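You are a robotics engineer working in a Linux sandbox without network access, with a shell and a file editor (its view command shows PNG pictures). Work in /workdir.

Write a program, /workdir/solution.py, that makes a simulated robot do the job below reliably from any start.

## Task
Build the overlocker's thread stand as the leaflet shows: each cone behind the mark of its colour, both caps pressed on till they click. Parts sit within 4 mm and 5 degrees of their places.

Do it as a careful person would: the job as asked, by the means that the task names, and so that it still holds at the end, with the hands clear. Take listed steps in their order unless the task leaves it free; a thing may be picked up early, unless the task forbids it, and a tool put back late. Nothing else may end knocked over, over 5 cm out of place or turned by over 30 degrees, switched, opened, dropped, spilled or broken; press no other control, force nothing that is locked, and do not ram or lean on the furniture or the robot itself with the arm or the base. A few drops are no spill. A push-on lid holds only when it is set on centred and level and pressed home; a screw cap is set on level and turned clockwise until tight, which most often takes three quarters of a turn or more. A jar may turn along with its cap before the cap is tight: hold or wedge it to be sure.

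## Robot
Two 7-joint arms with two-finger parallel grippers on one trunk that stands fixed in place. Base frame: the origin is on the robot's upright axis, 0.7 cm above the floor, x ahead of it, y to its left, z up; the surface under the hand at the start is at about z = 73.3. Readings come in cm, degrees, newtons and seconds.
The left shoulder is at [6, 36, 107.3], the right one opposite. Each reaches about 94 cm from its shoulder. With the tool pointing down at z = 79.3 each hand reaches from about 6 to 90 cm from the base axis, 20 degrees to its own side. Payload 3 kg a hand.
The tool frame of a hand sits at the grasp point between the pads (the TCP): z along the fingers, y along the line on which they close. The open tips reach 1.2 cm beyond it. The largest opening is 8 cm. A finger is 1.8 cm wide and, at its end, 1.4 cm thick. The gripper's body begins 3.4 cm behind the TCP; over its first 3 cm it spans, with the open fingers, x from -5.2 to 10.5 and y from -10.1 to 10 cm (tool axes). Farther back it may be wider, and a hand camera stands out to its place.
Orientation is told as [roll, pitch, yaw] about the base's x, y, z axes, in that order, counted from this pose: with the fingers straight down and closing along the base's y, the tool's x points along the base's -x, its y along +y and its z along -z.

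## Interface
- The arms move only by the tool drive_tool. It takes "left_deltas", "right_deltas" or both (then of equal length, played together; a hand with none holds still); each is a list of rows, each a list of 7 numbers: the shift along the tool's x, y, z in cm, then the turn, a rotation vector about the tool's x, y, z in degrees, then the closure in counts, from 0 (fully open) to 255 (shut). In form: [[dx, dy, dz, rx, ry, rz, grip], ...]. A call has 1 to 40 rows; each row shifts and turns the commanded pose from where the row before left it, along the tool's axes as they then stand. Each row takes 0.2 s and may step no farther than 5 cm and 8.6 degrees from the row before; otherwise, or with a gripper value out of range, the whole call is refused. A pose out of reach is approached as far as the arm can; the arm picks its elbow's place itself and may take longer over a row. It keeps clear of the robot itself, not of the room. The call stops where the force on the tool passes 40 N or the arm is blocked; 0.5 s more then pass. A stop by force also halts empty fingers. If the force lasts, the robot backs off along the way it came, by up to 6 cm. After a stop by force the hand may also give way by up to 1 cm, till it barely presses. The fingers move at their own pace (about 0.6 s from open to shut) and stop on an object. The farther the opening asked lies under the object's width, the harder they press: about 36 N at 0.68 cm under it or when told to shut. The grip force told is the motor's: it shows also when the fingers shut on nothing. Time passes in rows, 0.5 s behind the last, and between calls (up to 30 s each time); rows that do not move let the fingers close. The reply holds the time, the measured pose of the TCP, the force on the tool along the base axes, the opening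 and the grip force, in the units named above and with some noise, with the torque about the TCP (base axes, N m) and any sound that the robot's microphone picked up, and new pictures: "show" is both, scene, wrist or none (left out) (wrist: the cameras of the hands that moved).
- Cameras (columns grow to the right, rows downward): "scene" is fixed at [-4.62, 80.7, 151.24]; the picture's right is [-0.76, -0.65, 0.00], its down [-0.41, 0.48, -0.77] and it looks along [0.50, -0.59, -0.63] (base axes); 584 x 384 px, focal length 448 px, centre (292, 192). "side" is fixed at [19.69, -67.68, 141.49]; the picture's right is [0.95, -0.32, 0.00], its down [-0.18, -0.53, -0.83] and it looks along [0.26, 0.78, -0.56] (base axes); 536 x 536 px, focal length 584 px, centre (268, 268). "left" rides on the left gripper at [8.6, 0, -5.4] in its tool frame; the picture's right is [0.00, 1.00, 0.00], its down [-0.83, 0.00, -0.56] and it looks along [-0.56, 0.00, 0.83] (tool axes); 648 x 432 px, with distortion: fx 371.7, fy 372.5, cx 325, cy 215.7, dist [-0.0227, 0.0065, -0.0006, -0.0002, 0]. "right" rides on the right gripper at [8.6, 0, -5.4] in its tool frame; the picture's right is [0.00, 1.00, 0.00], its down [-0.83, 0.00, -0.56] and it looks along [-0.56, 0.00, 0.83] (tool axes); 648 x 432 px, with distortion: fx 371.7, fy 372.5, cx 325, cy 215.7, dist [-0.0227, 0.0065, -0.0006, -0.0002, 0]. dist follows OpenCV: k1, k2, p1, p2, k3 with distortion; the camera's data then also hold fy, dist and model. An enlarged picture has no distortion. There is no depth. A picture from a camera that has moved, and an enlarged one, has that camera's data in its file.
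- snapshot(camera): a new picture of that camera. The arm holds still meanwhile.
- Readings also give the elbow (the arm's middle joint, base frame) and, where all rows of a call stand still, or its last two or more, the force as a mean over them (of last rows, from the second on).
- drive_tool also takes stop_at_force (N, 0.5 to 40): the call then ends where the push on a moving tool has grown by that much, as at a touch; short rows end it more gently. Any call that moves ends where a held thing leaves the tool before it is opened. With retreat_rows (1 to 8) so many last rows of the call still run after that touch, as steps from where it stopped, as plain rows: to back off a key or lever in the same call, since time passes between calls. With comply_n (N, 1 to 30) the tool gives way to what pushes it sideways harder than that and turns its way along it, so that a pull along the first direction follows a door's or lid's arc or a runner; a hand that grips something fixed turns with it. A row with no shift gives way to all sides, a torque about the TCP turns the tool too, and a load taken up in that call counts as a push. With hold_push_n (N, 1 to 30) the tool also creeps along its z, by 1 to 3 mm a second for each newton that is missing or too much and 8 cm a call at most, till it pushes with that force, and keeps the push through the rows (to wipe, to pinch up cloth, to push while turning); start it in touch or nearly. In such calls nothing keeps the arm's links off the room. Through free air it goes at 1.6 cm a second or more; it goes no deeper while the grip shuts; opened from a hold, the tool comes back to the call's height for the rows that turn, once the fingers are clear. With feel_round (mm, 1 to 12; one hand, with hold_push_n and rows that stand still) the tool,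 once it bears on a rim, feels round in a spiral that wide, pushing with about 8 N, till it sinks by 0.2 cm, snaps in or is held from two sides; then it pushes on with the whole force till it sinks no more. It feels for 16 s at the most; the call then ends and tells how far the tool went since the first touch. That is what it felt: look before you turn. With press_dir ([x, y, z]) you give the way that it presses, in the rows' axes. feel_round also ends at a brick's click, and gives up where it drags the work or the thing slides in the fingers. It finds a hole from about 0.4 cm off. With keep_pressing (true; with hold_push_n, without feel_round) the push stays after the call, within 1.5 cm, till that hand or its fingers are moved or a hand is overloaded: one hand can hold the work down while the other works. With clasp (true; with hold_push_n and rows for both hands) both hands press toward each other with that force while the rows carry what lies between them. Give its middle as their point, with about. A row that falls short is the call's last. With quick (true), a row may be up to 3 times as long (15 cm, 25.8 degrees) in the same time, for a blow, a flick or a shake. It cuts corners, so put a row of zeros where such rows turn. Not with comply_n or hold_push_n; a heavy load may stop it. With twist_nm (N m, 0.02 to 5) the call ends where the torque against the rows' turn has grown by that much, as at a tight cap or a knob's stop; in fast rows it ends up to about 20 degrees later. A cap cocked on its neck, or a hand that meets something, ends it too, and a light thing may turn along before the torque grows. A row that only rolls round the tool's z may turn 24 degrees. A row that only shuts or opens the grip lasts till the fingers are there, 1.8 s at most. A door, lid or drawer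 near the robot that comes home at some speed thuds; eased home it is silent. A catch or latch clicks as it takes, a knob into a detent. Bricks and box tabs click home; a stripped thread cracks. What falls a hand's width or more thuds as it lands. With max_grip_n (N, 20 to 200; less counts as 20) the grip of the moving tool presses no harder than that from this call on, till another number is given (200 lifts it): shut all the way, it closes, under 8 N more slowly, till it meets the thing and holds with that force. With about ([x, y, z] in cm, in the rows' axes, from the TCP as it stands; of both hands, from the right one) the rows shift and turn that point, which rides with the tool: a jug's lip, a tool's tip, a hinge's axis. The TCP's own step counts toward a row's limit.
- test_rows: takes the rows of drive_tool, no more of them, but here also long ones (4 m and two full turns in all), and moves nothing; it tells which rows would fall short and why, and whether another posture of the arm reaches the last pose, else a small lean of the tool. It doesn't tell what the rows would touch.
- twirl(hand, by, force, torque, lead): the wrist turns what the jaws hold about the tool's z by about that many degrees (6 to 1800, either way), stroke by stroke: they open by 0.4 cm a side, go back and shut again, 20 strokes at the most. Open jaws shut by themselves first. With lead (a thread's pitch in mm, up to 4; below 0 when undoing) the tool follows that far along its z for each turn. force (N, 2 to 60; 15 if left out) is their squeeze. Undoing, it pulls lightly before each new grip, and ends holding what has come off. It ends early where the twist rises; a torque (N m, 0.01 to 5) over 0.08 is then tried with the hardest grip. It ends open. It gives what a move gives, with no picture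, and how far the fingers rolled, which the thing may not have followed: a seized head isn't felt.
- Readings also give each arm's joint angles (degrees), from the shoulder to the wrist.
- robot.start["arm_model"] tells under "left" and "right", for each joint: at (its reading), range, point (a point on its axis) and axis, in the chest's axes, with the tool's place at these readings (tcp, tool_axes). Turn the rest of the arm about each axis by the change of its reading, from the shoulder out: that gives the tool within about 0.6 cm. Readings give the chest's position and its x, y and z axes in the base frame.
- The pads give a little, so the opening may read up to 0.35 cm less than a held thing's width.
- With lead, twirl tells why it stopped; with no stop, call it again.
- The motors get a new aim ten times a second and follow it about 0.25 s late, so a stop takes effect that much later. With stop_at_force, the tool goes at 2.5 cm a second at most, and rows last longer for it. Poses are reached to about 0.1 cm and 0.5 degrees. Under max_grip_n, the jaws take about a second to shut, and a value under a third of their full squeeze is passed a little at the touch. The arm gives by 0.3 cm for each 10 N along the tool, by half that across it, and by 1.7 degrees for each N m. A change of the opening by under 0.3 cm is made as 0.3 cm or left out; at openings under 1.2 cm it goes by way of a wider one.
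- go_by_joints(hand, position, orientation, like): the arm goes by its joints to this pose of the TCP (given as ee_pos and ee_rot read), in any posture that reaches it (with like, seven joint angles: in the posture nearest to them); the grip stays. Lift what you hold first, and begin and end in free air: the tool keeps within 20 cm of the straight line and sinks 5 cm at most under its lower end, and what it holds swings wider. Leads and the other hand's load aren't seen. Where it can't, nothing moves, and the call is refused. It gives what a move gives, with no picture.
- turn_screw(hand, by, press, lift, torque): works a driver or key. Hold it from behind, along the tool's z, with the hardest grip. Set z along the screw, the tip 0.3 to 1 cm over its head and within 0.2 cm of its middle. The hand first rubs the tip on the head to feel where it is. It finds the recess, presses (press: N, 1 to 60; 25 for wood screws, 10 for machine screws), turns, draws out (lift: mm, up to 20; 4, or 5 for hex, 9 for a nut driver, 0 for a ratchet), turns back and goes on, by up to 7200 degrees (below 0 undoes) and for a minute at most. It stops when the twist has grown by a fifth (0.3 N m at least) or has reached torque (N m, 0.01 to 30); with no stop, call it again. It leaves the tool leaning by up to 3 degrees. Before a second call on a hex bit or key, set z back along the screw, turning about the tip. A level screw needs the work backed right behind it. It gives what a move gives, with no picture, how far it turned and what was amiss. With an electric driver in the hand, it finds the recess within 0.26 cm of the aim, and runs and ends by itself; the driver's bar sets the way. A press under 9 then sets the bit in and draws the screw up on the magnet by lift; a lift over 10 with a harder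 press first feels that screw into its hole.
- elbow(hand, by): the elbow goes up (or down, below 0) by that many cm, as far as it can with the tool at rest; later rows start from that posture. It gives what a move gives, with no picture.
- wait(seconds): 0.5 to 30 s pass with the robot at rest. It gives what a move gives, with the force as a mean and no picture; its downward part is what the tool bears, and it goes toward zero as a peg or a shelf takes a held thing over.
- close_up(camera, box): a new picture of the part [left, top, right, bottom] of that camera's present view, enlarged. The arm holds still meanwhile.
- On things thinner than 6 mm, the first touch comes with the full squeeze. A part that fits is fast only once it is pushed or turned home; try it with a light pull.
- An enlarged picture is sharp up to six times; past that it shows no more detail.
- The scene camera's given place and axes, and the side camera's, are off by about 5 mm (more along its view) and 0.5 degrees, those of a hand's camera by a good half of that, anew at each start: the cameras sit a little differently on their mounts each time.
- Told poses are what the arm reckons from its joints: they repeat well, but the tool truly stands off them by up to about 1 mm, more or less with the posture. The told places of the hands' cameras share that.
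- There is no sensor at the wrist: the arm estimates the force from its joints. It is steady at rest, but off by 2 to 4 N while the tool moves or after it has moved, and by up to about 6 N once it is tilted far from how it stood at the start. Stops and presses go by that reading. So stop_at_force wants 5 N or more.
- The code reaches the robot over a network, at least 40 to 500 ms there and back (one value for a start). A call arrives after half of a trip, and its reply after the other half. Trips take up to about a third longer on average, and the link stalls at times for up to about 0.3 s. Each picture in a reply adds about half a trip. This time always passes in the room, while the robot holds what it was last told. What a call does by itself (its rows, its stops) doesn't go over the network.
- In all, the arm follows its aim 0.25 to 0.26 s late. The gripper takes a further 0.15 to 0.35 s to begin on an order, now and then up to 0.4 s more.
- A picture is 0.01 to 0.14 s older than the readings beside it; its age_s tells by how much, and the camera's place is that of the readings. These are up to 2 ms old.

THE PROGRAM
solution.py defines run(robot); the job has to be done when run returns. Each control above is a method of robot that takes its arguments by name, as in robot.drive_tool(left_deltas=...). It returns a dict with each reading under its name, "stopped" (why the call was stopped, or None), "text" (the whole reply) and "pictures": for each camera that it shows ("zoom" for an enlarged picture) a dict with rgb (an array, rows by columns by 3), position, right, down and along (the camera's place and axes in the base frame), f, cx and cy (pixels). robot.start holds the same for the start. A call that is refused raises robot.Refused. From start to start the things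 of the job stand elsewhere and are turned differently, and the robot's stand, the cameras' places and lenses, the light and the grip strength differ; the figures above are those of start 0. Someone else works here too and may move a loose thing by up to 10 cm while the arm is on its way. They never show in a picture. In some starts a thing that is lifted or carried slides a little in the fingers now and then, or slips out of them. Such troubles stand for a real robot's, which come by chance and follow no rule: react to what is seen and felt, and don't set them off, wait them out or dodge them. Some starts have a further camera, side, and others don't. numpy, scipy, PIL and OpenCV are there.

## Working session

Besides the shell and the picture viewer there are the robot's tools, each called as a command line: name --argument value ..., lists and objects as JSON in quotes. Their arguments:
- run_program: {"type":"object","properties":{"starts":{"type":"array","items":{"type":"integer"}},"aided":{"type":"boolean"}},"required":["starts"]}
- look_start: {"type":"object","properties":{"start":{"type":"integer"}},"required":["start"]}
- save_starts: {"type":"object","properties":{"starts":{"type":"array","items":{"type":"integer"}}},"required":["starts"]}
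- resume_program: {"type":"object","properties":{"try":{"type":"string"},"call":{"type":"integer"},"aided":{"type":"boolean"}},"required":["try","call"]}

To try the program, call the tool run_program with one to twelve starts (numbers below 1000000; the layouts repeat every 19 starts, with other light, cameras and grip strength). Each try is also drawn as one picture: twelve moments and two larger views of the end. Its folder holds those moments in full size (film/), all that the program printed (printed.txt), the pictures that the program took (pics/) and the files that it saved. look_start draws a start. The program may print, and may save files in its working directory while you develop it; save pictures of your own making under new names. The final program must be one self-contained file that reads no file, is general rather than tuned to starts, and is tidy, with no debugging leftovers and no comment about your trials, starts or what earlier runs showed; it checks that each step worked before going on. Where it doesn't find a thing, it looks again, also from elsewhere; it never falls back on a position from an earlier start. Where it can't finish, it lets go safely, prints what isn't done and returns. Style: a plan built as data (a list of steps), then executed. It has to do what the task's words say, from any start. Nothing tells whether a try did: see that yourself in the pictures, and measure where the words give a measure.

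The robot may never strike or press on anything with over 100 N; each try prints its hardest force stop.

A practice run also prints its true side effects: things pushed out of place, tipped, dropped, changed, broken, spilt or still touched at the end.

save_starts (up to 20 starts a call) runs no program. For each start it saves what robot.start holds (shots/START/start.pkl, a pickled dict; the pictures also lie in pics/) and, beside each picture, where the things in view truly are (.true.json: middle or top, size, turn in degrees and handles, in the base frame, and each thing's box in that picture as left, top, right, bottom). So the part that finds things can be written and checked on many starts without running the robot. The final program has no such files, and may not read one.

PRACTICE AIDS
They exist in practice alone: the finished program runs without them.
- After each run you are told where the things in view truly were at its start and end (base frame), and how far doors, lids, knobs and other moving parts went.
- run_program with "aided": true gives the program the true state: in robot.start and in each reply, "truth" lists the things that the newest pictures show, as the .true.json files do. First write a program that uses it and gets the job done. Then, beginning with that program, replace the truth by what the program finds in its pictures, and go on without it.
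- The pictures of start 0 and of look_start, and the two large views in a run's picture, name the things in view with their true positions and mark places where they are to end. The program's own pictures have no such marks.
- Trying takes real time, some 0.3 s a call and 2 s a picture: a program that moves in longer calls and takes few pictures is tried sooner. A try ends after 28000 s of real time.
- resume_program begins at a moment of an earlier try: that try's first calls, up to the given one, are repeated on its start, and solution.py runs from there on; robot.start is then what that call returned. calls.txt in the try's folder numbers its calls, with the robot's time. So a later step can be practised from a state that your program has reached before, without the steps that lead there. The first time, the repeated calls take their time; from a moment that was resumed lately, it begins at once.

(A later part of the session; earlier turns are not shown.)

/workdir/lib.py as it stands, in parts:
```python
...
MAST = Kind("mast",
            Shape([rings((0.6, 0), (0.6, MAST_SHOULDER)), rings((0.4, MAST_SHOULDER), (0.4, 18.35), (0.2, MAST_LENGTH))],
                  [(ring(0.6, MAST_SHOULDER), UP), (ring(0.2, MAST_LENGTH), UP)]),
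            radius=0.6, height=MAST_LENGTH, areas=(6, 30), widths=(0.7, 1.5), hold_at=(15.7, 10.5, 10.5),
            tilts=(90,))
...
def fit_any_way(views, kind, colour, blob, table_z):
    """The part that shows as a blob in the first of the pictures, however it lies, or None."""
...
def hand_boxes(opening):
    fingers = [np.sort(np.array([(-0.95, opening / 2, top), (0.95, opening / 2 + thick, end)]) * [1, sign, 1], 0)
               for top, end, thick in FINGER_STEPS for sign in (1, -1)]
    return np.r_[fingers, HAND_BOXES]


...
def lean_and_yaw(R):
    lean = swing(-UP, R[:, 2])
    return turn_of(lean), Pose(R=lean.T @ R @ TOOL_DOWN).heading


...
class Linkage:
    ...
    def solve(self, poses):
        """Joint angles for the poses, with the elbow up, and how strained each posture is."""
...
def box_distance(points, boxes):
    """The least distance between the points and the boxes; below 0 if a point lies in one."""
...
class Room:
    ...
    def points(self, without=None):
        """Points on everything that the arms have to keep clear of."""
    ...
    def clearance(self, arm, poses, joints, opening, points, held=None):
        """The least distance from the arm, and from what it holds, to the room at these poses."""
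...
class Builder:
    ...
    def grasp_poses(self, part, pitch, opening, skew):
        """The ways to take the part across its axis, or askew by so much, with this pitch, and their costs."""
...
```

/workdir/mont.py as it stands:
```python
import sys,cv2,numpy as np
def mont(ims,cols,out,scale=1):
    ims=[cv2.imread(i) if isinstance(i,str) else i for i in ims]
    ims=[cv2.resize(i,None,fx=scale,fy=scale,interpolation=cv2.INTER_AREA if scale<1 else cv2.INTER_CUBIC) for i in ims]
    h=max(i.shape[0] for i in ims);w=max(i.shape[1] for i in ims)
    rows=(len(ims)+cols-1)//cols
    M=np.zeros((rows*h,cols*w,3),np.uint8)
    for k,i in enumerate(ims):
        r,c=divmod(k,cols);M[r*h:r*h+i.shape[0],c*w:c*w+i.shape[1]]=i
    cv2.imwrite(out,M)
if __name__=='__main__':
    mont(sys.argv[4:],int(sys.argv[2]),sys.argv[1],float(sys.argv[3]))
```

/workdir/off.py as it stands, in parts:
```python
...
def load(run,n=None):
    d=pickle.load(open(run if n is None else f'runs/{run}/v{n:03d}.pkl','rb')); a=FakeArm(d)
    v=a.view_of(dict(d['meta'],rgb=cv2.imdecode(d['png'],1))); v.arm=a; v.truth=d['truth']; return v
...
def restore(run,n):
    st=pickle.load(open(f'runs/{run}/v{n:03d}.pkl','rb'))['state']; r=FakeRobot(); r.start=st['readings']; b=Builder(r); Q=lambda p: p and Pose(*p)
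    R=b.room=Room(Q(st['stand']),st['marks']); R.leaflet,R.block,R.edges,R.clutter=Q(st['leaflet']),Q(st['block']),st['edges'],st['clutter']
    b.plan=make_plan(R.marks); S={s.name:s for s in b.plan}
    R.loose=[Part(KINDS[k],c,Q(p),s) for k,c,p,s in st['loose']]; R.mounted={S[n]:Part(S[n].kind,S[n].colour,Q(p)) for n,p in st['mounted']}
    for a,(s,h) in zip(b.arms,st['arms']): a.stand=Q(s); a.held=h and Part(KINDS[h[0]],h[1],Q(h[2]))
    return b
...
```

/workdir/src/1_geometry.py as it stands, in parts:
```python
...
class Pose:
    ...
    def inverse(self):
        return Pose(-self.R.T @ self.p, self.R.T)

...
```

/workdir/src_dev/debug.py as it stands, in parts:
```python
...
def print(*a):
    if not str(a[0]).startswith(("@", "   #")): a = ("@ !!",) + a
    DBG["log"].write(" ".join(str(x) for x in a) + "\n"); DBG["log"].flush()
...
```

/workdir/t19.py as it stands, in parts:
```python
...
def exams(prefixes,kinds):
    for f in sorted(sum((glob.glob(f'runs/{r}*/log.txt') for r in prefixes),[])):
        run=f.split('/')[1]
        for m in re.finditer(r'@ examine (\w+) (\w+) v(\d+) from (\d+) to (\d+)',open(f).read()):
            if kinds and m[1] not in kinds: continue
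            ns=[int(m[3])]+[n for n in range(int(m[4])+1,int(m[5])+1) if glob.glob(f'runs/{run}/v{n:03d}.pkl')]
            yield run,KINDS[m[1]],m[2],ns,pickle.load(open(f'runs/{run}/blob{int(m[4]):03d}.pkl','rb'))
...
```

```bash
cd /workdir && cat > t29.py <<'E'
from off import *
from t19 import exams
run='012_start62';n=822;kind=MAST
e=[x for x in exams([run],[kind.name]) if x[3][0]==n][0]
b=restore(run,n); S=b.room.stand; views=[load(run,k) for k in e[3]]
p=fit_any_way(views,kind,e[2],e[4],b.room.table_z); b.room.loose.append(p)
print([(q.kind.name,S.inverse()(q.centre)) for q in b.room.loose])
pts=b.room.points(p)
for pitch in (0,12,-12,-24,24,42):
    poses,costs=b.grasp_poses(p,pitch,2.7,0)
    for pose,c in zip(poses,costs):
        if abs(S.inverse()(pose.p)[0])<5: continue
        out=[]
        for arm in b.arms:
            j,s=arm.linkage.solve([pose]); out+=[round(s[0],1),round(b.room.clearance(arm,[pose],j,2.7,pts),2)]
        print(pitch,S.inverse()(pose.p),round(lean_and_yaw(pose.R)[1]),round(c,1),np.array(out),np.array([box_distance(pose.inverse()(pts),x[None]) for x in hand_boxes(2.7)]))
E
python3 t29.py
```

```text
[('rail', array([ 9.42, 18.29,  0.3 ])), ('cap', array([-18.32,  12.18,  -0.4 ])), ('cap', array([-12.28,  -8.62,  -0.4 ])), ('mast', array([ 0.41, -0.38,  0.54]))]
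0 [-5.34  0.4   1.57] 168 9.5 [ 0.   -0.37  0.   -0.37] [ 0.37  0.37  1.27  1.27  2.21  1.25  2.21  1.19 -0.19 -0.37  4.    0.1   0.55  1.83]
0 [ 5.06 -1.01  0.55] 168 7.7 [ 0.   -1.33  0.   -1.33] [ 0.17  0.74  0.28  0.78  1.01  1.46  1.01  2.03 -0.59 -0.77 -1.33  1.33  4.    0.86]
0 [ 6.55 -1.21  0.56] 168 8.5 [ 0.   -0.63  0.   -0.63] [ 1.62  0.87  1.62  0.81  1.97  0.87  2.51  1.54  0.4   0.11 -0.63 -0.07  3.01  1.51]
0 [-5.34  0.4   1.98] 168 inf [ 0.   -0.57  0.   -0.57] [ 0.29  1.06  1.13  1.28  2.04  1.27  2.2   1.25  0.14 -0.29  4.   -0.44 -0.57  1.92]
0 [ 5.06 -1.01  0.55] 168 9.1 [ 0.   -1.49  0.   -1.49] [ 0.27  0.74  0.11  0.91  0.62  1.66  1.01  2.04 -1.09 -1.49 -1.4   1.42  4.   -0.43]
0 [ 6.55 -1.21  0.56] 168 9.9 [ 0.   -1.23  0.   -1.23] [ 1.65  0.87  1.61  0.81  1.63  1.28  2.05  1.93  0.25 -0.25 -1.23  0.06  3.23 -0.15]
0 [-5.34  0.4   2.34] 168 inf [ 0.   -0.77  0.   -0.77] [ 0.32  1.3   0.95  1.3   1.75  1.3   2.2   1.49  0.14  0.64  4.   -0.77 -0.6   1.56]
0 [ 5.06 -1.01  0.74] 168 10.5 [ 0.   -1.75  0.   -1.75] [ 0.22  0.75  0.11  1.2   0.23  1.97  0.93  2.12 -1.13 -1.75 -1.4   1.59  4.   -1.64]
0 [ 6.55 -1.21  0.74] 168 11.2 [ 0.   -1.47  0.   -1.47] [ 1.72  0.87  1.61  1.05  1.53  1.55  1.68  2.27  0.25 -0.32 -1.47  0.28  3.43 -0.14]
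0 [-5.34  0.4   2.34] -13 inf [ 0.3  -1.51  0.   -1.51] [ 0.28  1.68  0.93  2.23  1.19  2.24  1.18  2.36 -0.79 -1.51 -1.43  4.    4.   -0.45]
0 [ 5.06 -1.01  0.74] -13 10.5 [ 0.   -0.77  2.1  -0.77] [ 0.73  0.35  0.73  0.98  1.01  1.02  1.43  1.01 -0.1  -0.54  3.31 -0.65 -0.6   0.75]
0 [ 6.55 -1.21  0.74] -13 11.2 [ 0.   -1.23   inf -1.23] [ 0.95  1.7   0.85  2.04  0.74  2.51  0.63  2.51 -0.29  0.96  3.31 -1.23 -0.6   2.02]
0 [-5.34  0.4   1.98] -12 inf [ 0.   -1.43  0.   -1.43] [ 0.28  1.07  1.14  1.92  1.2   2.21  1.18  2.21 -0.57 -1.06 -1.43  4.    4.    0.31]
0 [ 5.06 -1.01  0.55] -12 9.1 [ 0.   -0.54  0.   -0.54] [ 0.74  0.11  0.74  0.6   1.18  1.02  1.81  1.01 -0.16 -0.54  3.75 -0.27 -0.38  0.92]
0 [ 6.55 -1.21  0.56] -12 9.9 [ 0.   -0.72  0.   -0.72] [ 0.87  1.61  0.79  1.79  0.74  2.37  0.91  2.51  0.79  0.76  3.75 -0.72 -0.38  2.07]
0 [-5.34  0.4   1.57] -12 9.5 [ 0.  -0.8  0.  -0.8] [ 0.37  0.37  1.27  1.27  1.25  2.21  1.19  2.21 -0.19 -0.37 -0.8   4.    4.    1.83]
0 [ 5.06 -1.01  0.55] -12 7.7 [ 0.   -0.77  0.   -0.77] [ 0.74  0.17  0.78  0.28  1.46  1.01  2.03  1.01 -0.59 -0.77  4.    0.6   0.38  0.86]
0 [ 6.55 -1.21  0.56] -12 8.5 [ 0.   -0.05  0.   -0.05] [ 0.87  1.62  0.81  1.62  0.87  1.97  1.54  2.51  0.4   0.11  4.   -0.05  0.39  1.51]
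0 [-5.34  0.4   1.98] -12 inf [ 0.   -1.31  0.   -1.31] [ 1.06  0.29  1.28  1.13  1.27  2.04  1.25  2.2   0.14 -0.29 -1.31  4.    4.    1.92]
0 [ 5.06 -1.01  0.55] -12 9.1 [ 0.   -1.49  0.   -1.49] [ 0.74  0.27  0.91  0.11  1.66  0.62  2.04  1.01 -1.09 -1.49  4.    0.24 -0.6  -0.43]
0 [ 6.55 -1.21  0.56] -12 9.9 [ 0.   -0.78  0.   -0.78] [ 0.87  1.65  0.81  1.61  1.28  1.63  1.93  2.05  0.25 -0.25  4.   -0.78 -0.6  -0.15]
0 [-5.34  0.4   2.34] -12 inf [ 0.   -1.44  0.   -1.44] [ 1.3   0.32  1.3   0.95  1.3   1.75  1.49  2.2   0.14  0.64 -1.44  4.    4.    1.56]
0 [ 5.06 -1.01  0.74] -12 10.5 [ 0.   -1.75  0.   -1.75] [ 0.75  0.22  1.2   0.11  1.97  0.23  2.12  0.93 -1.13 -1.75  4.    0.05 -0.5  -1.64]
0 [ 6.55 -1.21  0.74] -12 11.2 [ 0.   -1.15  0.   -1.15] [ 0.87  1.72  1.05  1.61  1.55  1.53  2.27  1.68  0.25 -0.32  4.   -1.15 -0.57 -0.14]
0 [-5.34  0.4   2.34] 167 inf [  inf -1.51  0.   -1.51] [ 1.68  0.28  2.23  0.93  2.24  1.19  2.36  1.18 -0.79 -1.51  4.    0.04 -0.57 -0.45]
0 [ 5.06 -1.01  0.74] 167 10.5 [ 2.   -1.43  2.1  -1.43] [ 0.35  0.73  0.98  0.73  1.02  1.01  1.01  1.43 -0.1  -0.54 -1.43  0.7   3.76  0.75]
0 [ 6.55 -1.21  0.74] 167 11.2 [ 1.4  -0.51   inf -0.51] [ 1.7   0.95  2.04  0.85  2.51  0.74  2.51  0.63 -0.29  0.96 -0.51 -0.38  2.45  2.02]
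0 [-5.34  0.4   1.98] 168 inf [ 0.   -1.06  0.   -1.06] [ 1.07  0.28  1.92  1.14  2.21  1.2   2.21  1.18 -0.57 -1.06  4.    0.42 -0.24  0.31]
0 [ 5.06 -1.01  0.55] 168 9.1 [ 0.   -1.14  0.   -1.14] [ 0.11  0.74  0.6   0.74  1.02  1.18  1.01  1.81 -0.16 -0.54 -1.14  0.94  4.    0.92]
0 [ 6.55 -1.21  0.56] 168 9.9 [ 0.   -0.37  0.   -0.37] [ 1.61  0.87  1.79  0.79  2.37  0.74  2.51  0.91  0.79  0.76 -0.37 -0.17  2.73  2.07]
12 [-5.34  0.4   1.7 ] 168 10.3 [ 0.9  -0.25  0.   -0.25] [ 0.46  0.33  1.35  1.23  2.35  1.42  2.57  1.56  0.29  0.53  4.   -0.25  0.55  3.41]
12 [ 5.06 -1.01  0.55] 168 8.5 [ 0.1  -2.57  0.   -2.57] [ 0.24  0.83  0.2   0.82  0.72  1.21  0.33  1.34 -1.26 -2.57 -1.41  3.13  3.31 -0.17]
12 [ 6.55 -1.21  0.56] 168 9.3 [ 0.   -1.33  0.   -1.33] [ 1.7   0.67  1.66  0.82  1.74  1.11  1.82  1.85 -0.39 -1.17 -1.33  1.84  4.   -0.17]
12 [-5.34  0.4   2.1 ] 167 inf [ 0.5  -1.24  0.   -1.24] [ 0.4   1.04  1.28  1.25  2.18  1.44  2.57  1.6   0.73  1.19  4.   -1.24 -0.11  4.  ]
12 [ 5.06 -1.01  0.55] 167 9.9 [ 0.   -2.71  0.   -2.71] [ 0.46  0.88  0.09  0.89  0.45  1.43  0.32  1.41 -1.55 -2.58 -1.39  3.39  2.59 -1.36]
12 [ 6.55 -1.21  0.56] 167 10.7 [ 0.   -1.92  0.   -1.92] [ 1.77  0.69  1.55  0.82  1.45  1.52  1.69  2.27 -0.8  -1.81 -1.35  2.08  4.   -0.95]
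12 [-5.34  0.4   2.46] 165 inf [ 0.7  -1.32  0.9  -1.32] [ 0.4   1.1   1.07  1.28  1.89  1.47  2.56  1.88  1.03  1.91  4.   -1.32 -0.56  3.94]
12 [ 5.06 -1.01  0.86] 165 11.3 [ 0.2  -3.02  0.2  -3.02] [ 0.46  1.    0.04  1.2   0.24  1.87  0.34  1.64 -1.52 -2.64 -1.45  3.68  2.46 -1.99]
12 [ 6.55 -1.21  0.86] 165 12.0 [ 0.2  -2.33  0.1  -2.33] [ 1.86  0.64  1.51  1.15  1.38  1.88  1.4   2.69 -0.91 -2.33 -1.42  2.34  3.95 -1.86]
12 [-5.34  0.4   2.46] -15 inf [ 0.   -2.65  0.   -2.65] [ 0.34  1.64  0.87  2.16  0.88  2.03  0.5   1.81 -1.55 -2.65 -1.45  4.    2.96 -1.37]
12 [ 5.06 -1.01  0.86] -15 9.7 [ 0.   -1.39   inf -2.81] [ 0.58  0.42  0.72  0.98  1.28  1.19  1.76  1.37 -0.31  0.98  2.44 -1.39 -0.56  2.99]
12 [ 6.55 -1.21  0.86] -15 10.4 [ 0.   -0.84   inf -3.79] [ 1.06  1.61  0.8   2.17  0.46  2.68  0.32  2.86 -0.33  2.48  2.75 -0.84 -0.56  3.79]
12 [-5.34  0.4   2.1 ] -14 inf [ 0.  -2.2  0.  -2.2] [ 0.36  1.03  1.08  1.89  0.93  1.93  0.52  1.72 -1.22 -2.2  -1.47  4.    3.32 -0.23]
12 [ 5.06 -1.01  0.55] -14 8.3 [ 0.   -0.81  1.3  -0.81] [ 0.65 -0.01  0.72  0.77  1.43  1.21  1.87  1.36  0.23  0.85  2.68 -0.81 -0.5   3.  ]
12 [ 6.55 -1.21  0.56] -14 9.1 [ 0.   -1.06  4.2  -1.06] [ 0.98  1.38  0.76  1.85  0.53  2.61  0.55  2.83  0.87  2.04  2.99 -1.06 -0.26  4.  ]
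12 [-5.34  0.4   1.7 ] -12 8.7 [ 0.   -1.81  0.   -1.81] [ 0.39  0.34  1.17  1.21  0.95  1.89  0.58  1.58 -0.95 -1.81 -1.43  4.    3.98  0.94]
12 [ 5.06 -1.01  0.55] -12 6.9 [ 0.   -0.13  0.   -0.13] [ 0.59  0.08  0.84  0.46  1.7   1.2   2.16  1.36 -0.13  0.14  3.11 -0.05  0.55  2.17]
12 [ 6.55 -1.21  0.56] -12 7.7 [ 0.   -0.41  0.   -0.41] [ 0.98  1.44  0.73  1.63  0.67  2.22  1.2   2.86  1.05  1.44  3.38 -0.41  0.55  3.09]
12 [-5.34  0.4   2.1 ] -11 inf [ 0.   -1.37  0.   -1.37] [ 1.09  0.31  1.18  1.09  1.01  1.9   0.79  1.54 -0.85 -1.19 -1.37  4.    4.    0.47]
12 [ 5.06 -1.01  0.55] -11 8.3 [ 0.   -0.75  0.   -0.75] [ 0.53  0.16  1.01  0.09  1.88  0.81  2.39  1.36 -0.29 -0.14  3.38 -0.75 -0.6   0.71]
12 [ 6.55 -1.21  0.56] -11 9.1 [ 0.   -1.35  0.   -1.35] [ 0.98  1.5   0.84  1.57  1.05  1.86  1.56  2.41  1.02  1.29  3.66 -1.35 -0.6   2.21]
12 [-5.34  0.4   2.46] -10 inf [ 0.   -1.43  0.1  -1.43] [ 1.44  0.31  1.27  0.91  1.11  1.68  1.04  1.52 -0.81 -1.16 -1.43  4.    3.94 -0.77]
12 [ 5.06 -1.01  0.86] -10 9.7 [ 0.   -1.25  0.   -1.25] [ 0.65  0.19  1.44  0.14  2.3   0.49  2.47  1.2  -0.34 -0.17  3.94 -1.25 -0.59  0.72]
12 [ 6.55 -1.21  0.86] -10 10.4 [ 0.   -1.11  0.   -1.11] [ 1.04  1.53  1.09  1.61  1.39  1.74  2.02  2.12  0.9   1.1   3.96 -1.11 -0.59  2.21]
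12 [-5.34  0.4   2.46] 170 inf [  inf -1.03  0.   -1.03] [ 1.76  0.32  2.21  0.94  2.41  1.41  2.78  1.54 -0.15  0.01  4.   -1.03 -0.6   0.88]
12 [ 5.06 -1.01  0.86] 170 11.3 [  inf -2.42  0.   -2.52] [ 0.53  0.78  0.9   0.76  0.76  0.86  0.51  1.13 -1.14 -1.7  -1.38  2.56  3.48 -1.28]
12 [ 6.55 -1.21  0.86] 170 12.0 [  inf -1.64  0.2  -1.72] [ 1.94  0.82  2.09  0.83  2.23  0.95  1.97  1.03  0.02 -0.71 -1.35  1.18  4.   -0.21]
12 [-5.34  0.4   2.1 ] 169 inf [  inf -0.54  0.   -0.54] [ 1.14  0.25  1.98  1.09  2.38  1.38  2.56  1.54  0.03  0.24  4.   -0.54 -0.11  1.86]
12 [ 5.06 -1.01  0.55] 169 9.9 [ 0.4  -2.29  0.   -2.29] [ 0.31  0.86  0.51  0.76  0.71  0.95  0.35  1.35 -1.2  -2.29 -1.29  2.84  3.74 -0.64]
12 [ 6.55 -1.21  0.56] 169 10.7 [ 0.1  -1.28  0.   -1.28] [ 1.78  0.77  1.79  0.8   2.14  0.91  1.83  1.27  0.09 -0.96 -1.01  1.49  4.   -0.09]
-12 [-5.34  0.4   1.7 ] 168 8.7 [ 0.   -1.81  0.   -1.81] [ 0.34  0.39  1.21  1.17  1.89  0.95  1.58  0.58 -0.95 -1.81  3.19  0.53  0.4   0.94]
-12 [ 5.06 -1.01  0.55] 168 6.9 [ 0.   -0.83  0.   -0.83] [ 0.08  0.59  0.46  0.84  1.2   1.7   1.36  2.16 -0.13  0.14 -0.83 -0.19  2.44  2.17]
-12 [ 6.55 -1.21  0.56] 168 7.7 [ 0.   -1.17  0.   -1.17] [ 1.44  0.98  1.63  0.73  2.22  0.67  2.86  1.2   1.05  1.44  0.   -1.17  1.11  3.09]
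-12 [-5.34  0.4   2.1 ] 169 inf [ 0.   -1.19  0.   -1.19] [ 0.31  1.09  1.09  1.18  1.9   1.01  1.54  0.79 -0.85 -1.19  3.88  0.2  -0.59  0.47]
-12 [ 5.06 -1.01  0.55] 169 8.3 [ 0.   -1.23  0.   -1.23] [ 0.16  0.53  0.09  1.01  0.81  1.88  1.36  2.39 -0.29 -0.14 -1.23 -0.18  2.61  0.71]
-12 [ 6.55 -1.21  0.56] 169 9.1 [ 0. -1.  0. -1.] [ 1.5   0.98  1.57  0.84  1.86  1.05  2.41  1.56  1.02  1.29 -0.37 -1.    1.25  2.21]
-12 [-5.34  0.4   2.46] 170 inf [ 0.   -1.16  0.1  -1.16] [ 0.31  1.44  0.91  1.27  1.68  1.11  1.52  1.04 -0.81 -1.16  3.97  0.04 -0.6  -0.77]
-12 [ 5.06 -1.01  0.86] 170 9.7 [ 0.   -1.46  0.   -1.46] [ 0.19  0.65  0.14  1.44  0.49  2.3   1.2   2.47 -0.34 -0.17 -1.46 -0.04  2.8   0.72]
-12 [ 6.55 -1.21  0.86] 170 10.4 [ 0.   -1.07  0.   -1.07] [ 1.53  1.04  1.61  1.09  1.74  1.39  2.12  2.02  0.9   1.1  -0.4  -1.07  1.48  2.21]
-12 [-5.34  0.4   2.46] -10 inf [ 2.6  -1.17  0.   -1.17] [ 0.32  1.76  0.94  2.21  1.41  2.41  1.54  2.78 -0.15  0.01 -1.17  4.    4.    0.88]
-12 [ 5.06 -1.01  0.86] -10 11.3 [ 0.8  -2.52  0.   -2.52] [ 0.78  0.53  0.76  0.9   0.86  0.76  1.13  0.51 -1.14 -1.7   3.73  0.21 -0.6  -1.28]
-12 [ 6.55 -1.21  0.86] -10 12.0 [ 0.6  -1.72  0.2  -1.72] [ 0.82  1.94  0.83  2.09  0.95  2.23  1.03  1.97  0.02 -0.71  3.8  -0.57 -0.6  -0.21]
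-12 [-5.34  0.4   2.1 ] -11 inf [ inf -0.8  0.  -0.8] [ 0.25  1.14  1.09  1.98  1.38  2.38  1.54  2.56  0.03  0.24 -0.8   4.    4.    1.86]
-12 [ 5.06 -1.01  0.55] -11 9.9 [ 0.1  -2.29  0.   -2.29] [ 0.86  0.31  0.76  0.51  0.95  0.71  1.35  0.35 -1.2  -2.29  3.34  0.51 -0.26 -0.64]
-12 [ 6.55 -1.21  0.56] -11 10.7 [ 0.   -1.28  0.   -1.28] [ 0.77  1.78  0.8   1.79  0.91  2.14  1.27  1.83  0.09 -0.96  4.   -0.21 -0.26 -0.09]
-12 [-5.34  0.4   1.7 ] -12 10.3 [ 0.9  -0.35  0.   -0.35] [ 0.33  0.46  1.23  1.35  1.42  2.35  1.56  2.57  0.29  0.53 -0.35  4.    4.    3.41]
-12 [ 5.06 -1.01  0.55] -12 8.5 [ 0.1  -2.57  0.   -2.57] [ 0.83  0.24  0.82  0.2   1.21  0.72  1.34  0.33 -1.26 -2.57  2.85  0.93  0.35 -0.17]
-12 [ 6.55 -1.21  0.56] -12 9.3 [ 0.   -1.17  0.   -1.17] [ 0.67  1.7   0.82  1.66  1.11  1.74  1.85  1.82 -0.39 -1.17  4.    0.19  0.35 -0.17]
-12 [-5.34  0.4   2.1 ] -13 inf [ 0.5  -0.37  0.   -0.37] [ 1.04  0.4   1.25  1.28  1.44  2.18  1.6   2.57  0.73  1.19 -0.37  4.    4.    4.  ]
-12 [ 5.06 -1.01  0.55] -13 9.9 [ 0.   -2.71  0.   -2.71] [ 0.88  0.46  0.89  0.09  1.43  0.45  1.41  0.32 -1.55 -2.58  2.77  1.05 -0.58 -1.36]
-12 [ 6.55 -1.21  0.56] -13 10.7 [ 0.   -1.92  0.   -1.92] [ 0.69  1.77  0.82  1.55  1.52  1.45  2.27  1.69 -0.8  -1.81  4.   -0.15 -0.58 -0.95]
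-12 [-5.34  0.4   2.46] -15 inf [ 0.7  -0.51  0.9  -0.51] [ 1.1   0.4   1.28  1.07  1.47  1.89  1.88  2.56  1.03  1.91 -0.51  4.    4.    3.94]
-12 [ 5.06 -1.01  0.86] -15 11.3 [ 0.2  -3.02  0.2  -3.02] [ 1.    0.46  1.2   0.04  1.87  0.24  1.64  0.34 -1.52 -2.64  2.77  0.89 -0.48 -1.99]
-12 [ 6.55 -1.21  0.86] -15 12.0 [ 0.2  -2.33  0.1  -2.33] [ 0.64  1.86  1.15  1.51  1.88  1.38  2.69  1.4  -0.91 -2.33  4.   -0.34 -0.48 -1.86]
-12 [-5.34  0.4   2.46] 165 inf [ 1.2  -2.65  0.   -2.65] [ 1.64  0.34  2.16  0.87  2.03  0.88  1.81  0.5  -1.55 -2.65  2.94  1.07 -0.59 -1.37]
-12 [ 5.06 -1.01  0.86] 165 9.7 [ 0.   -0.68   inf -2.78] [ 0.42  0.58  0.98  0.72  1.19  1.28  1.37  1.76 -0.31  0.98 -0.68 -0.46  2.12  2.99]
-12 [ 6.55 -1.21  0.86] 165 10.4 [ 0.   -0.86   inf -3.76] [ 1.61  1.06  2.17  0.8   2.68  0.46  2.86  0.32 -0.33  2.48  0.56 -0.86  0.75  3.79]
-12 [-5.34  0.4   2.1 ] 166 inf [ 0.  -2.2  0.  -2.2] [ 1.03  0.36  1.89  1.08  1.93  0.93  1.72  0.52 -1.22 -2.2   2.94  0.92 -0.22 -0.23]
-12 [ 5.06 -1.01  0.55] 166 8.3 [ 0.   -0.42  1.3  -0.42] [-0.01  0.65  0.77  0.72  1.21  1.43  1.36  1.87  0.23  0.85 -0.42 -0.22  2.22  3.  ]
-12 [ 6.55 -1.21  0.56] 166 9.1 [ 0.  -1.2  4.1 -1.2] [ 1.38  0.98  1.85  0.76  2.61  0.53  2.83  0.55  0.87  2.04  0.46 -1.2   0.99  4.  ]
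-24 [-5.34  0.4   1.77] 168 inf [ 0.   -2.65  0.   -2.65] [ 0.37  0.32  1.11  1.11  1.65  0.73  0.91  0.01 -1.59 -2.65  1.53  0.66  0.35 -0.16]
-24 [ 5.06 -1.01  0.55] 168 6.1 [ 0.   -1.07  1.7  -1.07] [-0.11  0.37  0.64  0.97  1.38  1.87  1.74  1.8   0.47  1.56 -0.01 -1.07  0.76  3.75]
-24 [ 6.55 -1.21  0.56] 168 6.9 [ 0.   -0.85   inf -0.85] [ 1.22  1.08  1.7   0.63  2.46  0.5   2.8   0.85  1.85  2.95  0.92 -0.85 -0.43  3.47]
-24 [-5.34  0.4   2.18] 170 inf [ 0.   -2.53  0.   -2.53] [ 0.31  1.02  1.02  1.09  1.65  0.71  0.91  0.31 -1.74 -2.53  2.15  0.55 -0.58 -1.05]
-24 [ 5.06 -1.01  0.58] 170 7.5 [ 0.  -1.3  0.  -1.3] [ 0.05  0.36  0.16  1.18  1.03  2.11  1.74  2.24  0.42  1.37 -0.49 -1.3   0.92  3.08]
-24 [ 6.55 -1.21  0.58] 170 8.3 [ 0.   -0.85  0.3  -0.85] [ 1.39  1.14  1.58  0.82  2.1   0.84  2.76  1.2   1.85  2.86  0.8  -0.85 -0.2   4.  ]
-24 [-5.34  0.4   2.52] 172 inf [ 0.  -2.6  0.1 -2.6] [ 0.35  1.54  0.81  1.15  1.53  0.86  0.93  0.46 -1.69 -2.6   2.16  0.51 -0.59 -1.87]
-24 [ 5.06 -1.01  0.92] 172 8.9 [ 0.   -0.98  0.   -0.98] [ 0.07  0.8   0.1   1.66  0.75  2.51  1.46  2.62  0.35  1.24 -0.51 -0.98  1.12  3.09]
-24 [ 6.55 -1.21  0.92] 172 9.6 [ 0.   -0.98  0.   -0.98] [ 1.45  1.15  1.58  1.15  1.98  1.23  2.51  1.72  1.48  2.69  0.78 -0.98 -0.2   4.  ]
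-24 [-5.34  0.4   2.52] -8 inf [ 9.9  -0.21  0.   -0.21] [ 0.28  1.65  0.81  2.21  1.57  2.63  1.91  3.17  0.61  1.52 -0.21  4.    4.    3.24]
-24 [ 5.06 -1.01  0.92] -8 inf [  inf -4.07  0.   -4.01] [ 0.89  0.79  0.72  0.82  0.71  0.46  0.73  0.   -1.76 -2.7   1.99  0.71 -0.59 -1.95]
-24 [ 6.55 -1.21  0.92] -8 inf [  inf -3.84  0.   -3.76] [ 0.67  2.16  0.85  2.16  1.11  1.95  1.44  1.32 -0.9  -2.04  3.43  0.03 -0.58 -1.88]
-24 [-5.34  0.4   2.18] -10 inf [ 6.6  -0.11  0.   -0.11] [ 0.32  1.06  1.    1.89  1.58  2.58  1.93  2.95  0.58  1.57 -0.11  4.    4.    3.63]
-24 [ 5.06 -1.01  0.58] -10 inf [ 3.1  -3.52  0.   -3.53] [ 0.99  0.47  0.72  0.52  0.77  0.49  0.76 -0.2  -1.78 -2.7   1.77  0.6  -0.22 -1.65]
-24 [ 6.55 -1.21  0.58] -10 inf [ 2.6  -3.03  0.   -3.04] [ 0.6   1.87  0.84  1.84  1.12  1.94  1.63  1.22 -0.77 -2.69  3.05  0.16 -0.22 -1.6 ]
-24 [-5.34  0.4   1.77] -12 inf [5.2  0.32 0.2  0.32] [0.32 0.4  1.12 1.29 1.62 2.28 1.92 2.94 1.02 1.93 0.35 4.   4.   4.  ]
-24 [ 5.06 -1.01  0.55] -12 inf [ 2.4  -2.69  0.   -2.69] [ 0.95  0.36  0.82  0.24  0.97  0.45  0.76 -0.19 -1.75 -2.69  1.17  0.76  0.38 -1.11]
-24 [ 6.55 -1.21  0.56] -12 inf [ 2.   -2.74  0.   -2.74] [ 0.46  1.82  0.78  1.62  1.36  1.55  2.14  1.22 -0.85 -2.74  2.56  0.4   0.35 -1.12]
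-24 [-5.34  0.4   2.18] -15 inf [4.5  0.39 2.4  0.39] [0.98 0.39 1.26 1.26 1.64 2.19 1.99 2.95 1.47 2.78 0.65 4.   4.   4.  ]
-24 [ 5.06 -1.01  0.58] -15 inf [ 2.   -3.74  0.2  -3.74] [ 0.96  0.64  0.94  0.03  1.22  0.3   0.84 -0.15 -1.78 -2.74  0.96  0.72 -0.46 -1.36]
-24 [ 6.55 -1.21  0.58] -15 inf [ 1.7  -3.71  0.1  -3.71] [ 0.6   1.93  0.91  1.44  1.78  1.28  2.26  1.24 -1.48 -2.69  2.46  0.28 -0.6  -1.5 ]
-24 [-5.34  0.4   2.52] -17 inf [3.3  0.35  inf 0.35] [0.97 0.35 1.28 1.06 1.71 1.93 2.24 2.71 1.44 3.26 0.57 4.   4.   4.  ]
-24 [ 5.06 -1.01  0.92] -17 inf [ 2.   -3.99  1.   -3.94] [ 1.18  0.61  1.22 -0.05  1.6   0.1   1.03 -0.18 -1.79 -2.73  0.97  0.81 -0.5  -1.98]
-24 [ 6.55 -1.21  0.92] -17 inf [ 1.7  -3.99  0.8  -3.97] [ 0.59  2.01  1.27  1.41  2.17  1.15  2.43  1.13 -1.42 -2.73  2.46  0.24 -0.53 -1.99]
-24 [-5.34  0.4   2.52] 163 inf [ 0.  -2.7  0.4 -2.7] [ 1.64  0.25  2.07  0.79  1.73  0.67  1.2  -0.03 -1.72 -2.7   1.12  1.01 -0.55 -1.63]
-24 [ 5.06 -1.01  0.92] 163 8.9 [ 0.   -1.33   inf -6.57] [ 0.62  0.38  1.    0.83  1.38  1.56  1.77  1.3  -0.77  1.98  0.28 -1.33  0.48  2.77]
-24 [ 6.55 -1.21  0.92] 163 9.6 [ 0.   -0.75   inf -8.37] [ 1.59  1.22  2.34  0.72  2.71  0.18  2.75  0.14 -0.73  1.39  1.77 -0.75 -0.27  1.39]
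-24 [-5.34  0.4   2.18] 165 inf [ 0.   -2.73  0.   -2.73] [ 1.06  0.31  1.79  0.99  1.65  0.69  1.16  0.04 -1.67 -2.73  1.14  0.87  0.11 -0.23]
-24 [ 5.06 -1.01  0.58] 165 7.5 [ 0.   -1.     inf -1.34] [ 0.08  0.48  0.98  0.81  1.4   1.68  1.74  1.48  0.29  2.12  0.28 -1.    0.67  3.77]
-24 [ 6.55 -1.21  0.58] 165 8.3 [ 0.   -0.65   inf -2.47] [ 1.27  1.14  1.98  0.76  2.67  0.25  2.7   0.28  0.49  2.35  1.37 -0.65 -0.39  2.45]
24 [-5.34  0.4   1.77] 168 inf [ 5.2  -0.25  0.2  -0.25] [ 0.4   0.32  1.29  1.12  2.28  1.62  2.94  1.92  1.02  1.93  4.   -0.25  1.56  4.  ]
24 [ 5.06 -1.01  0.55] 168 9.3 [ 2.4  -2.69  0.   -2.69] [ 0.36  0.95  0.24  0.82  0.45  0.97 -0.19  0.76 -1.75 -2.69 -1.36  4.    1.66 -1.11]
24 [ 6.55 -1.21  0.56] 168 10.1 [ 2.   -2.74  0.   -2.74] [ 1.82  0.46  1.62  0.78  1.55  1.36  1.22  2.14 -0.85 -2.74 -1.33  4.    2.73 -1.12]
24 [-5.34  0.4   2.18] 165 inf [ 4.5  -0.66  0.6  -0.66] [ 0.39  0.98  1.26  1.26  2.19  1.64  2.95  1.99  1.47  2.78  4.   -0.66  0.95  4.  ]
24 [ 5.06 -1.01  0.58] 165 10.7 [ 2.   -3.74  0.2  -3.74] [ 0.64  0.96  0.03  0.94  0.3   1.22 -0.15  0.84 -1.78 -2.74 -1.44  4.    0.57 -1.36]
24 [ 6.55 -1.21  0.58] 165 11.5 [ 1.7  -3.71  0.1  -3.71] [ 1.93  0.6   1.44  0.91  1.28  1.78  1.24  2.26 -1.48 -2.69 -1.46  4.    1.99 -1.5 ]
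24 [-5.34  0.4   2.52] 163 inf [ 3.3  -1.15   inf -1.15] [ 0.35  0.97  1.06  1.28  1.93  1.71  2.71  2.24  1.44  3.26  4.   -1.15  0.62  4.  ]
24 [ 5.06 -1.01  0.92] 163 12.1 [ 2.   -3.99  1.   -3.94] [ 0.61  1.18 -0.05  1.22  0.1   1.6  -0.18  1.03 -1.79 -2.73 -1.48  4.    0.34 -1.98]
24 [ 6.55 -1.21  0.92] 163 12.8 [ 1.7  -3.99  0.8  -3.97] [ 2.01  0.59  1.41  1.27  1.15  2.17  1.13  2.43 -1.42 -2.73 -1.37  4.    1.82 -1.99]
24 [-5.34  0.4   2.52] -17 inf [ 0.  -2.7  0.4 -2.7] [ 0.25  1.64  0.79  2.07  0.67  1.73 -0.03  1.2  -1.72 -2.7  -1.37  4.    1.21 -1.63]
24 [ 5.06 -1.01  0.92] -17 8.9 [ 0.   -1.33   inf -6.59] [ 0.38  0.62  0.83  1.    1.56  1.38  1.3   1.77 -0.77  1.98  1.55 -1.33 -0.42  2.77]
24 [ 6.55 -1.21  0.92] -17 9.6 [ 0.   -1.24   inf -8.39] [ 1.22  1.59  0.72  2.34  0.18  2.71  0.14  2.75 -0.73  1.39  1.74 -1.24 -0.    1.39]
24 [-5.34  0.4   2.18] -15 inf [ 0.   -2.73  0.   -2.73] [ 0.31  1.06  0.99  1.79  0.69  1.65  0.04  1.16 -1.67 -2.73 -1.34  4.    1.68 -0.23]
24 [ 5.06 -1.01  0.58] -15 7.5 [ 0.   -1.29   inf -1.37] [ 0.48  0.08  0.81  0.98  1.68  1.4   1.48  1.74  0.29  2.12  1.72 -1.29 -0.09  3.77]
24 [ 6.55 -1.21  0.58] -15 8.3 [ 0.  -1.1  inf -2.5] [ 1.14  1.27  0.76  1.98  0.25  2.67  0.28  2.7   0.49  2.35  2.03 -1.1   0.58  2.45]
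24 [-5.34  0.4   1.77] -12 inf [ 0.   -2.65  0.   -2.65] [ 0.32  0.37  1.11  1.11  0.73  1.65  0.01  0.91 -1.59 -2.65 -1.38  4.    2.55 -0.16]
24 [ 5.06 -1.01  0.55] -12 6.1 [ 0.   -0.25  1.8  -0.25] [ 0.37 -0.11  0.97  0.64  1.87  1.38  1.8   1.74  0.47  1.56  2.02 -0.25  0.56  3.75]
24 [ 6.55 -1.21  0.56] -12 6.9 [ 0.   -0.25   inf -0.25] [ 1.08  1.22  0.63  1.7   0.5   2.46  0.85  2.8   1.85  2.95  2.29 -0.25  0.87  3.47]
24 [-5.34  0.4   2.18] -10 inf [ 0.   -2.53  0.   -2.53] [ 1.02  0.31  1.09  1.02  0.71  1.65  0.31  0.91 -1.74 -2.53 -1.31  4.    2.3  -1.05]
24 [ 5.06 -1.01  0.58] -10 7.5 [ 0.   -1.29  0.   -1.29] [ 0.36  0.05  1.18  0.16  2.11  1.03  2.24  1.74  0.42  1.37  2.29 -1.29 -0.47  3.08]
24 [ 6.55 -1.21  0.58] -10 8.3 [ 0.   -1.13  0.3  -1.13] [ 1.14  1.39  0.82  1.58  0.84  2.1   1.2   2.76  1.85  2.86  2.57 -1.13 -0.11  4.  ]
24 [-5.34  0.4   2.52] -8 inf [ 0.  -2.6  0.1 -2.6] [ 1.54  0.35  1.15  0.81  0.86  1.53  0.46  0.93 -1.69 -2.6  -1.34  4.    2.07 -1.87]
24 [ 5.06 -1.01  0.92] -8 8.9 [ 0.   -1.35  0.   -1.35] [ 0.8   0.07  1.66  0.1   2.51  0.75  2.62  1.46  0.35  1.24  2.85 -1.35 -0.51  3.09]
24 [ 6.55 -1.21  0.92] -8 9.6 [ 0.  -1.4  0.  -1.4] [ 1.15  1.45  1.15  1.58  1.23  1.98  1.72  2.51  1.48  2.69  2.91 -1.4  -0.28  4.  ]
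24 [-5.34  0.4   2.52] 172 inf [ 9.9  -1.24  0.   -1.24] [ 1.65  0.28  2.21  0.81  2.63  1.57  3.17  1.91  0.61  1.52  4.   -1.24  0.26  3.24]
24 [ 5.06 -1.01  0.92] 172 12.1 [  inf -4.07  0.   -4.01] [ 0.79  0.89  0.82  0.72  0.46  0.71  0.    0.73 -1.76 -2.7  -1.35  4.    1.34 -1.95]
24 [ 6.55 -1.21  0.92] 172 12.8 [  inf -3.84  0.   -3.76] [ 2.16  0.67  2.16  0.85  1.95  1.11  1.32  1.44 -0.9  -2.04 -1.49  3.25  2.84 -1.88]
24 [-5.34  0.4   2.18] 170 inf [ 6.6  -0.66  0.   -0.66] [ 1.06  0.32  1.89  1.    2.58  1.58  2.95  1.93  0.58  1.57  4.   -0.66  0.91  3.63]
24 [ 5.06 -1.01  0.58] 170 10.7 [ 3.1  -3.52  0.   -3.53] [ 0.47  0.99  0.52  0.72  0.49  0.77 -0.2   0.76 -1.78 -2.7  -1.46  4.    1.73 -1.65]
24 [ 6.55 -1.21  0.58] 170 11.5 [ 2.6  -3.03  0.   -3.04] [ 1.87  0.6   1.84  0.84  1.94  1.12  1.22  1.63 -0.77 -2.69 -1.42  3.6   3.12 -1.6 ]
42 [-5.34  0.4   1.76] 168 inf [ inf 0.24 1.8  0.24] [0.24 0.24 1.   0.91 1.97 1.71 2.86 2.5  2.15 4.   4.   1.21 3.49 4.  ]
42 [ 5.06 -1.01  0.55] 168 inf [  inf -2.51  1.7  -2.51] [ 0.65  1.23  0.21  0.68  0.19  0.68 -0.71  0.03 -1.79 -2.51 -1.09  2.96  0.55 -1.43]
42 [ 6.55 -1.21  0.56] 168 inf [  inf -3.19  1.7  -3.18] [ 2.08  0.57  1.46  0.86  1.26  1.72  0.48  1.5  -1.78 -2.73 -1.48  4.    0.75 -1.94]
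42 [-5.34  0.4   2.17] 164 inf [ inf 0.19 3.   0.19] [0.19 0.85 1.01 1.34 1.99 1.99 2.87 2.55 1.16 3.03 4.   0.97 3.36 4.  ]
42 [ 5.06 -1.01  0.57] 164 inf [  inf -3.04  2.9  -3.04] [ 0.89  1.19 -0.01  0.87  0.01  0.89 -0.61  0.13 -1.78 -2.71 -1.12  2.41 -0.6  -1.09]
42 [ 6.55 -1.21  0.57] 164 inf [  inf -4.45  2.8  -4.38] [ 2.17  0.31  1.39  1.13  0.85  1.93  0.49  1.51 -1.8  -2.66 -1.43  3.81 -0.17 -2.  ]
42 [-5.34  0.4   2.52] 160 inf [9.   0.18 5.   0.18] [0.18 0.93 0.84 1.42 1.78 2.07 2.61 2.82 0.19 1.54 4.   0.8  3.17 4.  ]
42 [ 5.06 -1.01  0.92] 160 inf [  inf -3.42  5.   -3.44] [ 0.85  1.32  0.03  1.26 -0.15  1.36 -0.7   0.32 -1.79 -2.69 -1.37  2.42 -0.57 -1.04]
42 [ 6.55 -1.21  0.92] 160 inf [  inf -4.69  4.8  -4.9 ] [ 2.2   0.65  1.42  1.51  0.75  2.29  0.5   1.66 -1.78 -2.73 -1.38  3.82 -0.57 -1.98]
42 [-5.34  0.4   2.52] -20 inf [ 0.   -2.97   inf -4.47] [ 0.35  1.56  0.69  2.03  0.45  1.41 -0.43  0.55 -1.79 -2.72 -1.11  3.33 -0.47 -0.58]
42 [ 5.06 -1.01  0.92] -20 7.7 [  0.    -4.85    inf -10.81] [ 0.2   0.51  1.01  1.07  1.47  1.74  0.43  2.34 -1.32 -0.41  0.36 -0.41  1.95 -0.77]
42 [ 6.55 -1.21  0.92] -20 8.4 [ 0.8  -4.76   inf -9.32] [ 1.52  1.71  0.64  2.56  0.16  2.61 -0.37  2.61 -0.79 -1.09  0.02  0.43  3.37 -1.44]
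42 [-5.34  0.4   2.17] -16 inf [ 0.   -2.74  1.4  -2.74] [ 0.3   0.96  0.87  1.61  0.52  1.41 -0.33  0.31 -1.79 -2.74 -1.28  3.57  0.   -0.14]
42 [ 5.06 -1.01  0.57] -16 7.3 [  0.    -4.18    inf -11.28] [ 0.19  0.26  1.05  1.08  1.45  1.73  0.73  2.32 -0.44  0.36  0.4  -0.02  2.32 -0.05]
42 [ 6.55 -1.21  0.57] -16 7.1 [  1.1   -4.89    inf -11.23] [ 1.44  1.34  0.65  2.23  0.15  2.58 -0.17  2.58  0.11 -0.62  0.05  0.7   3.66 -1.15]
42 [-5.34  0.4   1.76] -12 inf [ 0.   -2.65  0.   -2.65] [ 0.33  0.26  0.93  0.94  0.45  1.38 -0.45  0.19 -1.68 -2.63 -1.37  4.    0.82 -0.64]
42 [ 5.06 -1.01  0.55] -12 5.9 [ 0.2  -3.48   inf -7.03] [ 0.34 -0.01  1.24  0.82  1.45  1.72  1.23  2.32  0.8   1.05  0.61  0.17  2.29  0.58]
42 [ 6.55 -1.21  0.56] -12 5.7 [ 1.7  -4.83   inf -9.12] [ 1.32  1.1   0.71  1.91  0.15  2.66  0.31  2.66  0.81 -0.02  0.16  0.79  3.34 -0.47]
42 [-5.34  0.4   2.17] -9 inf [ 0.   -3.27  0.   -3.27] [ 1.01  0.28  1.08  0.89  0.52  1.41 -0.27  0.28 -1.76 -2.73 -1.47  4.   -0.05 -1.47]
42 [ 5.06 -1.01  0.57] -9 7.2 [ 0.6  -3.06   inf -3.96] [ 0.55 -0.19  1.44  0.43  1.71  1.28  1.69  2.09  1.1   2.03  0.83 -0.62  1.41  1.43]
42 [ 6.55 -1.21  0.57] -9 7.1 [ 3.7  -4.24   inf -5.28] [1.37 1.09 0.66 1.69 0.57 2.47 0.61 2.71 1.1  0.84 0.42 0.03 2.57 0.08]
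42 [-5.34  0.4   2.52] -5 inf [ 0.   -3.59  0.1  -3.59] [ 1.59  0.19  1.1   0.7   0.49  1.18  0.01  0.25 -1.78 -2.74 -1.47  4.   -0.51 -1.96]
42 [ 5.06 -1.01  0.92] -5 7.7 [ 1.7  -2.76   inf -3.04] [ 0.99 -0.13  1.85  0.27  2.1   1.05  2.07  1.77  1.32  3.04  1.28 -1.01  1.22  2.34]
42 [ 6.55 -1.21  0.92] -5 8.4 [  inf -4.42   inf -4.46] [ 1.33  1.17  1.    1.67  0.96  2.35  1.15  2.75  1.71  1.73  0.7  -0.12  2.44  0.98]
42 [-5.34  0.4   2.52] 175 inf [ inf 0.06 0.7  0.06] [1.56 0.21 2.24 0.61 2.99 1.24 3.73 1.93 1.42 3.83 4.   0.06 2.45 4.  ]
42 [ 5.06 -1.01  0.92] 175 inf [  inf -4.09  0.8  -4.37] [ 0.96  1.15  0.81  0.56  0.28  0.33 -0.58  0.11 -1.77 -2.71 -1.41  3.3  -0.54 -1.94]
42 [ 6.55 -1.21  0.92] 175 inf [  inf -4.64  0.8  -4.94] [ 2.3   0.36  2.05  0.94  1.7   1.45  0.57  1.34 -1.74 -2.72 -1.3   4.    0.13 -2.  ]
42 [-5.34  0.4   2.17] 171 inf [ inf 0.21 1.1  0.21] [0.96 0.21 1.63 0.82 2.53 1.49 3.39 2.23 1.84 3.84 4.   0.44 2.87 4.  ]
42 [ 5.06 -1.01  0.57] 171 inf [  inf -3.47  1.1  -3.59] [ 0.6   1.26  0.55  0.55  0.2   0.48 -0.53  0.05 -1.72 -2.69 -1.26  3.39  0.01 -1.86]
42 [ 6.55 -1.21  0.57] 171 inf [  inf -4.5   1.1  -4.61] [ 2.07  0.31  1.7   0.93  1.66  1.49  0.49  1.5  -1.68 -2.74 -1.4   4.    0.62 -1.99]
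```

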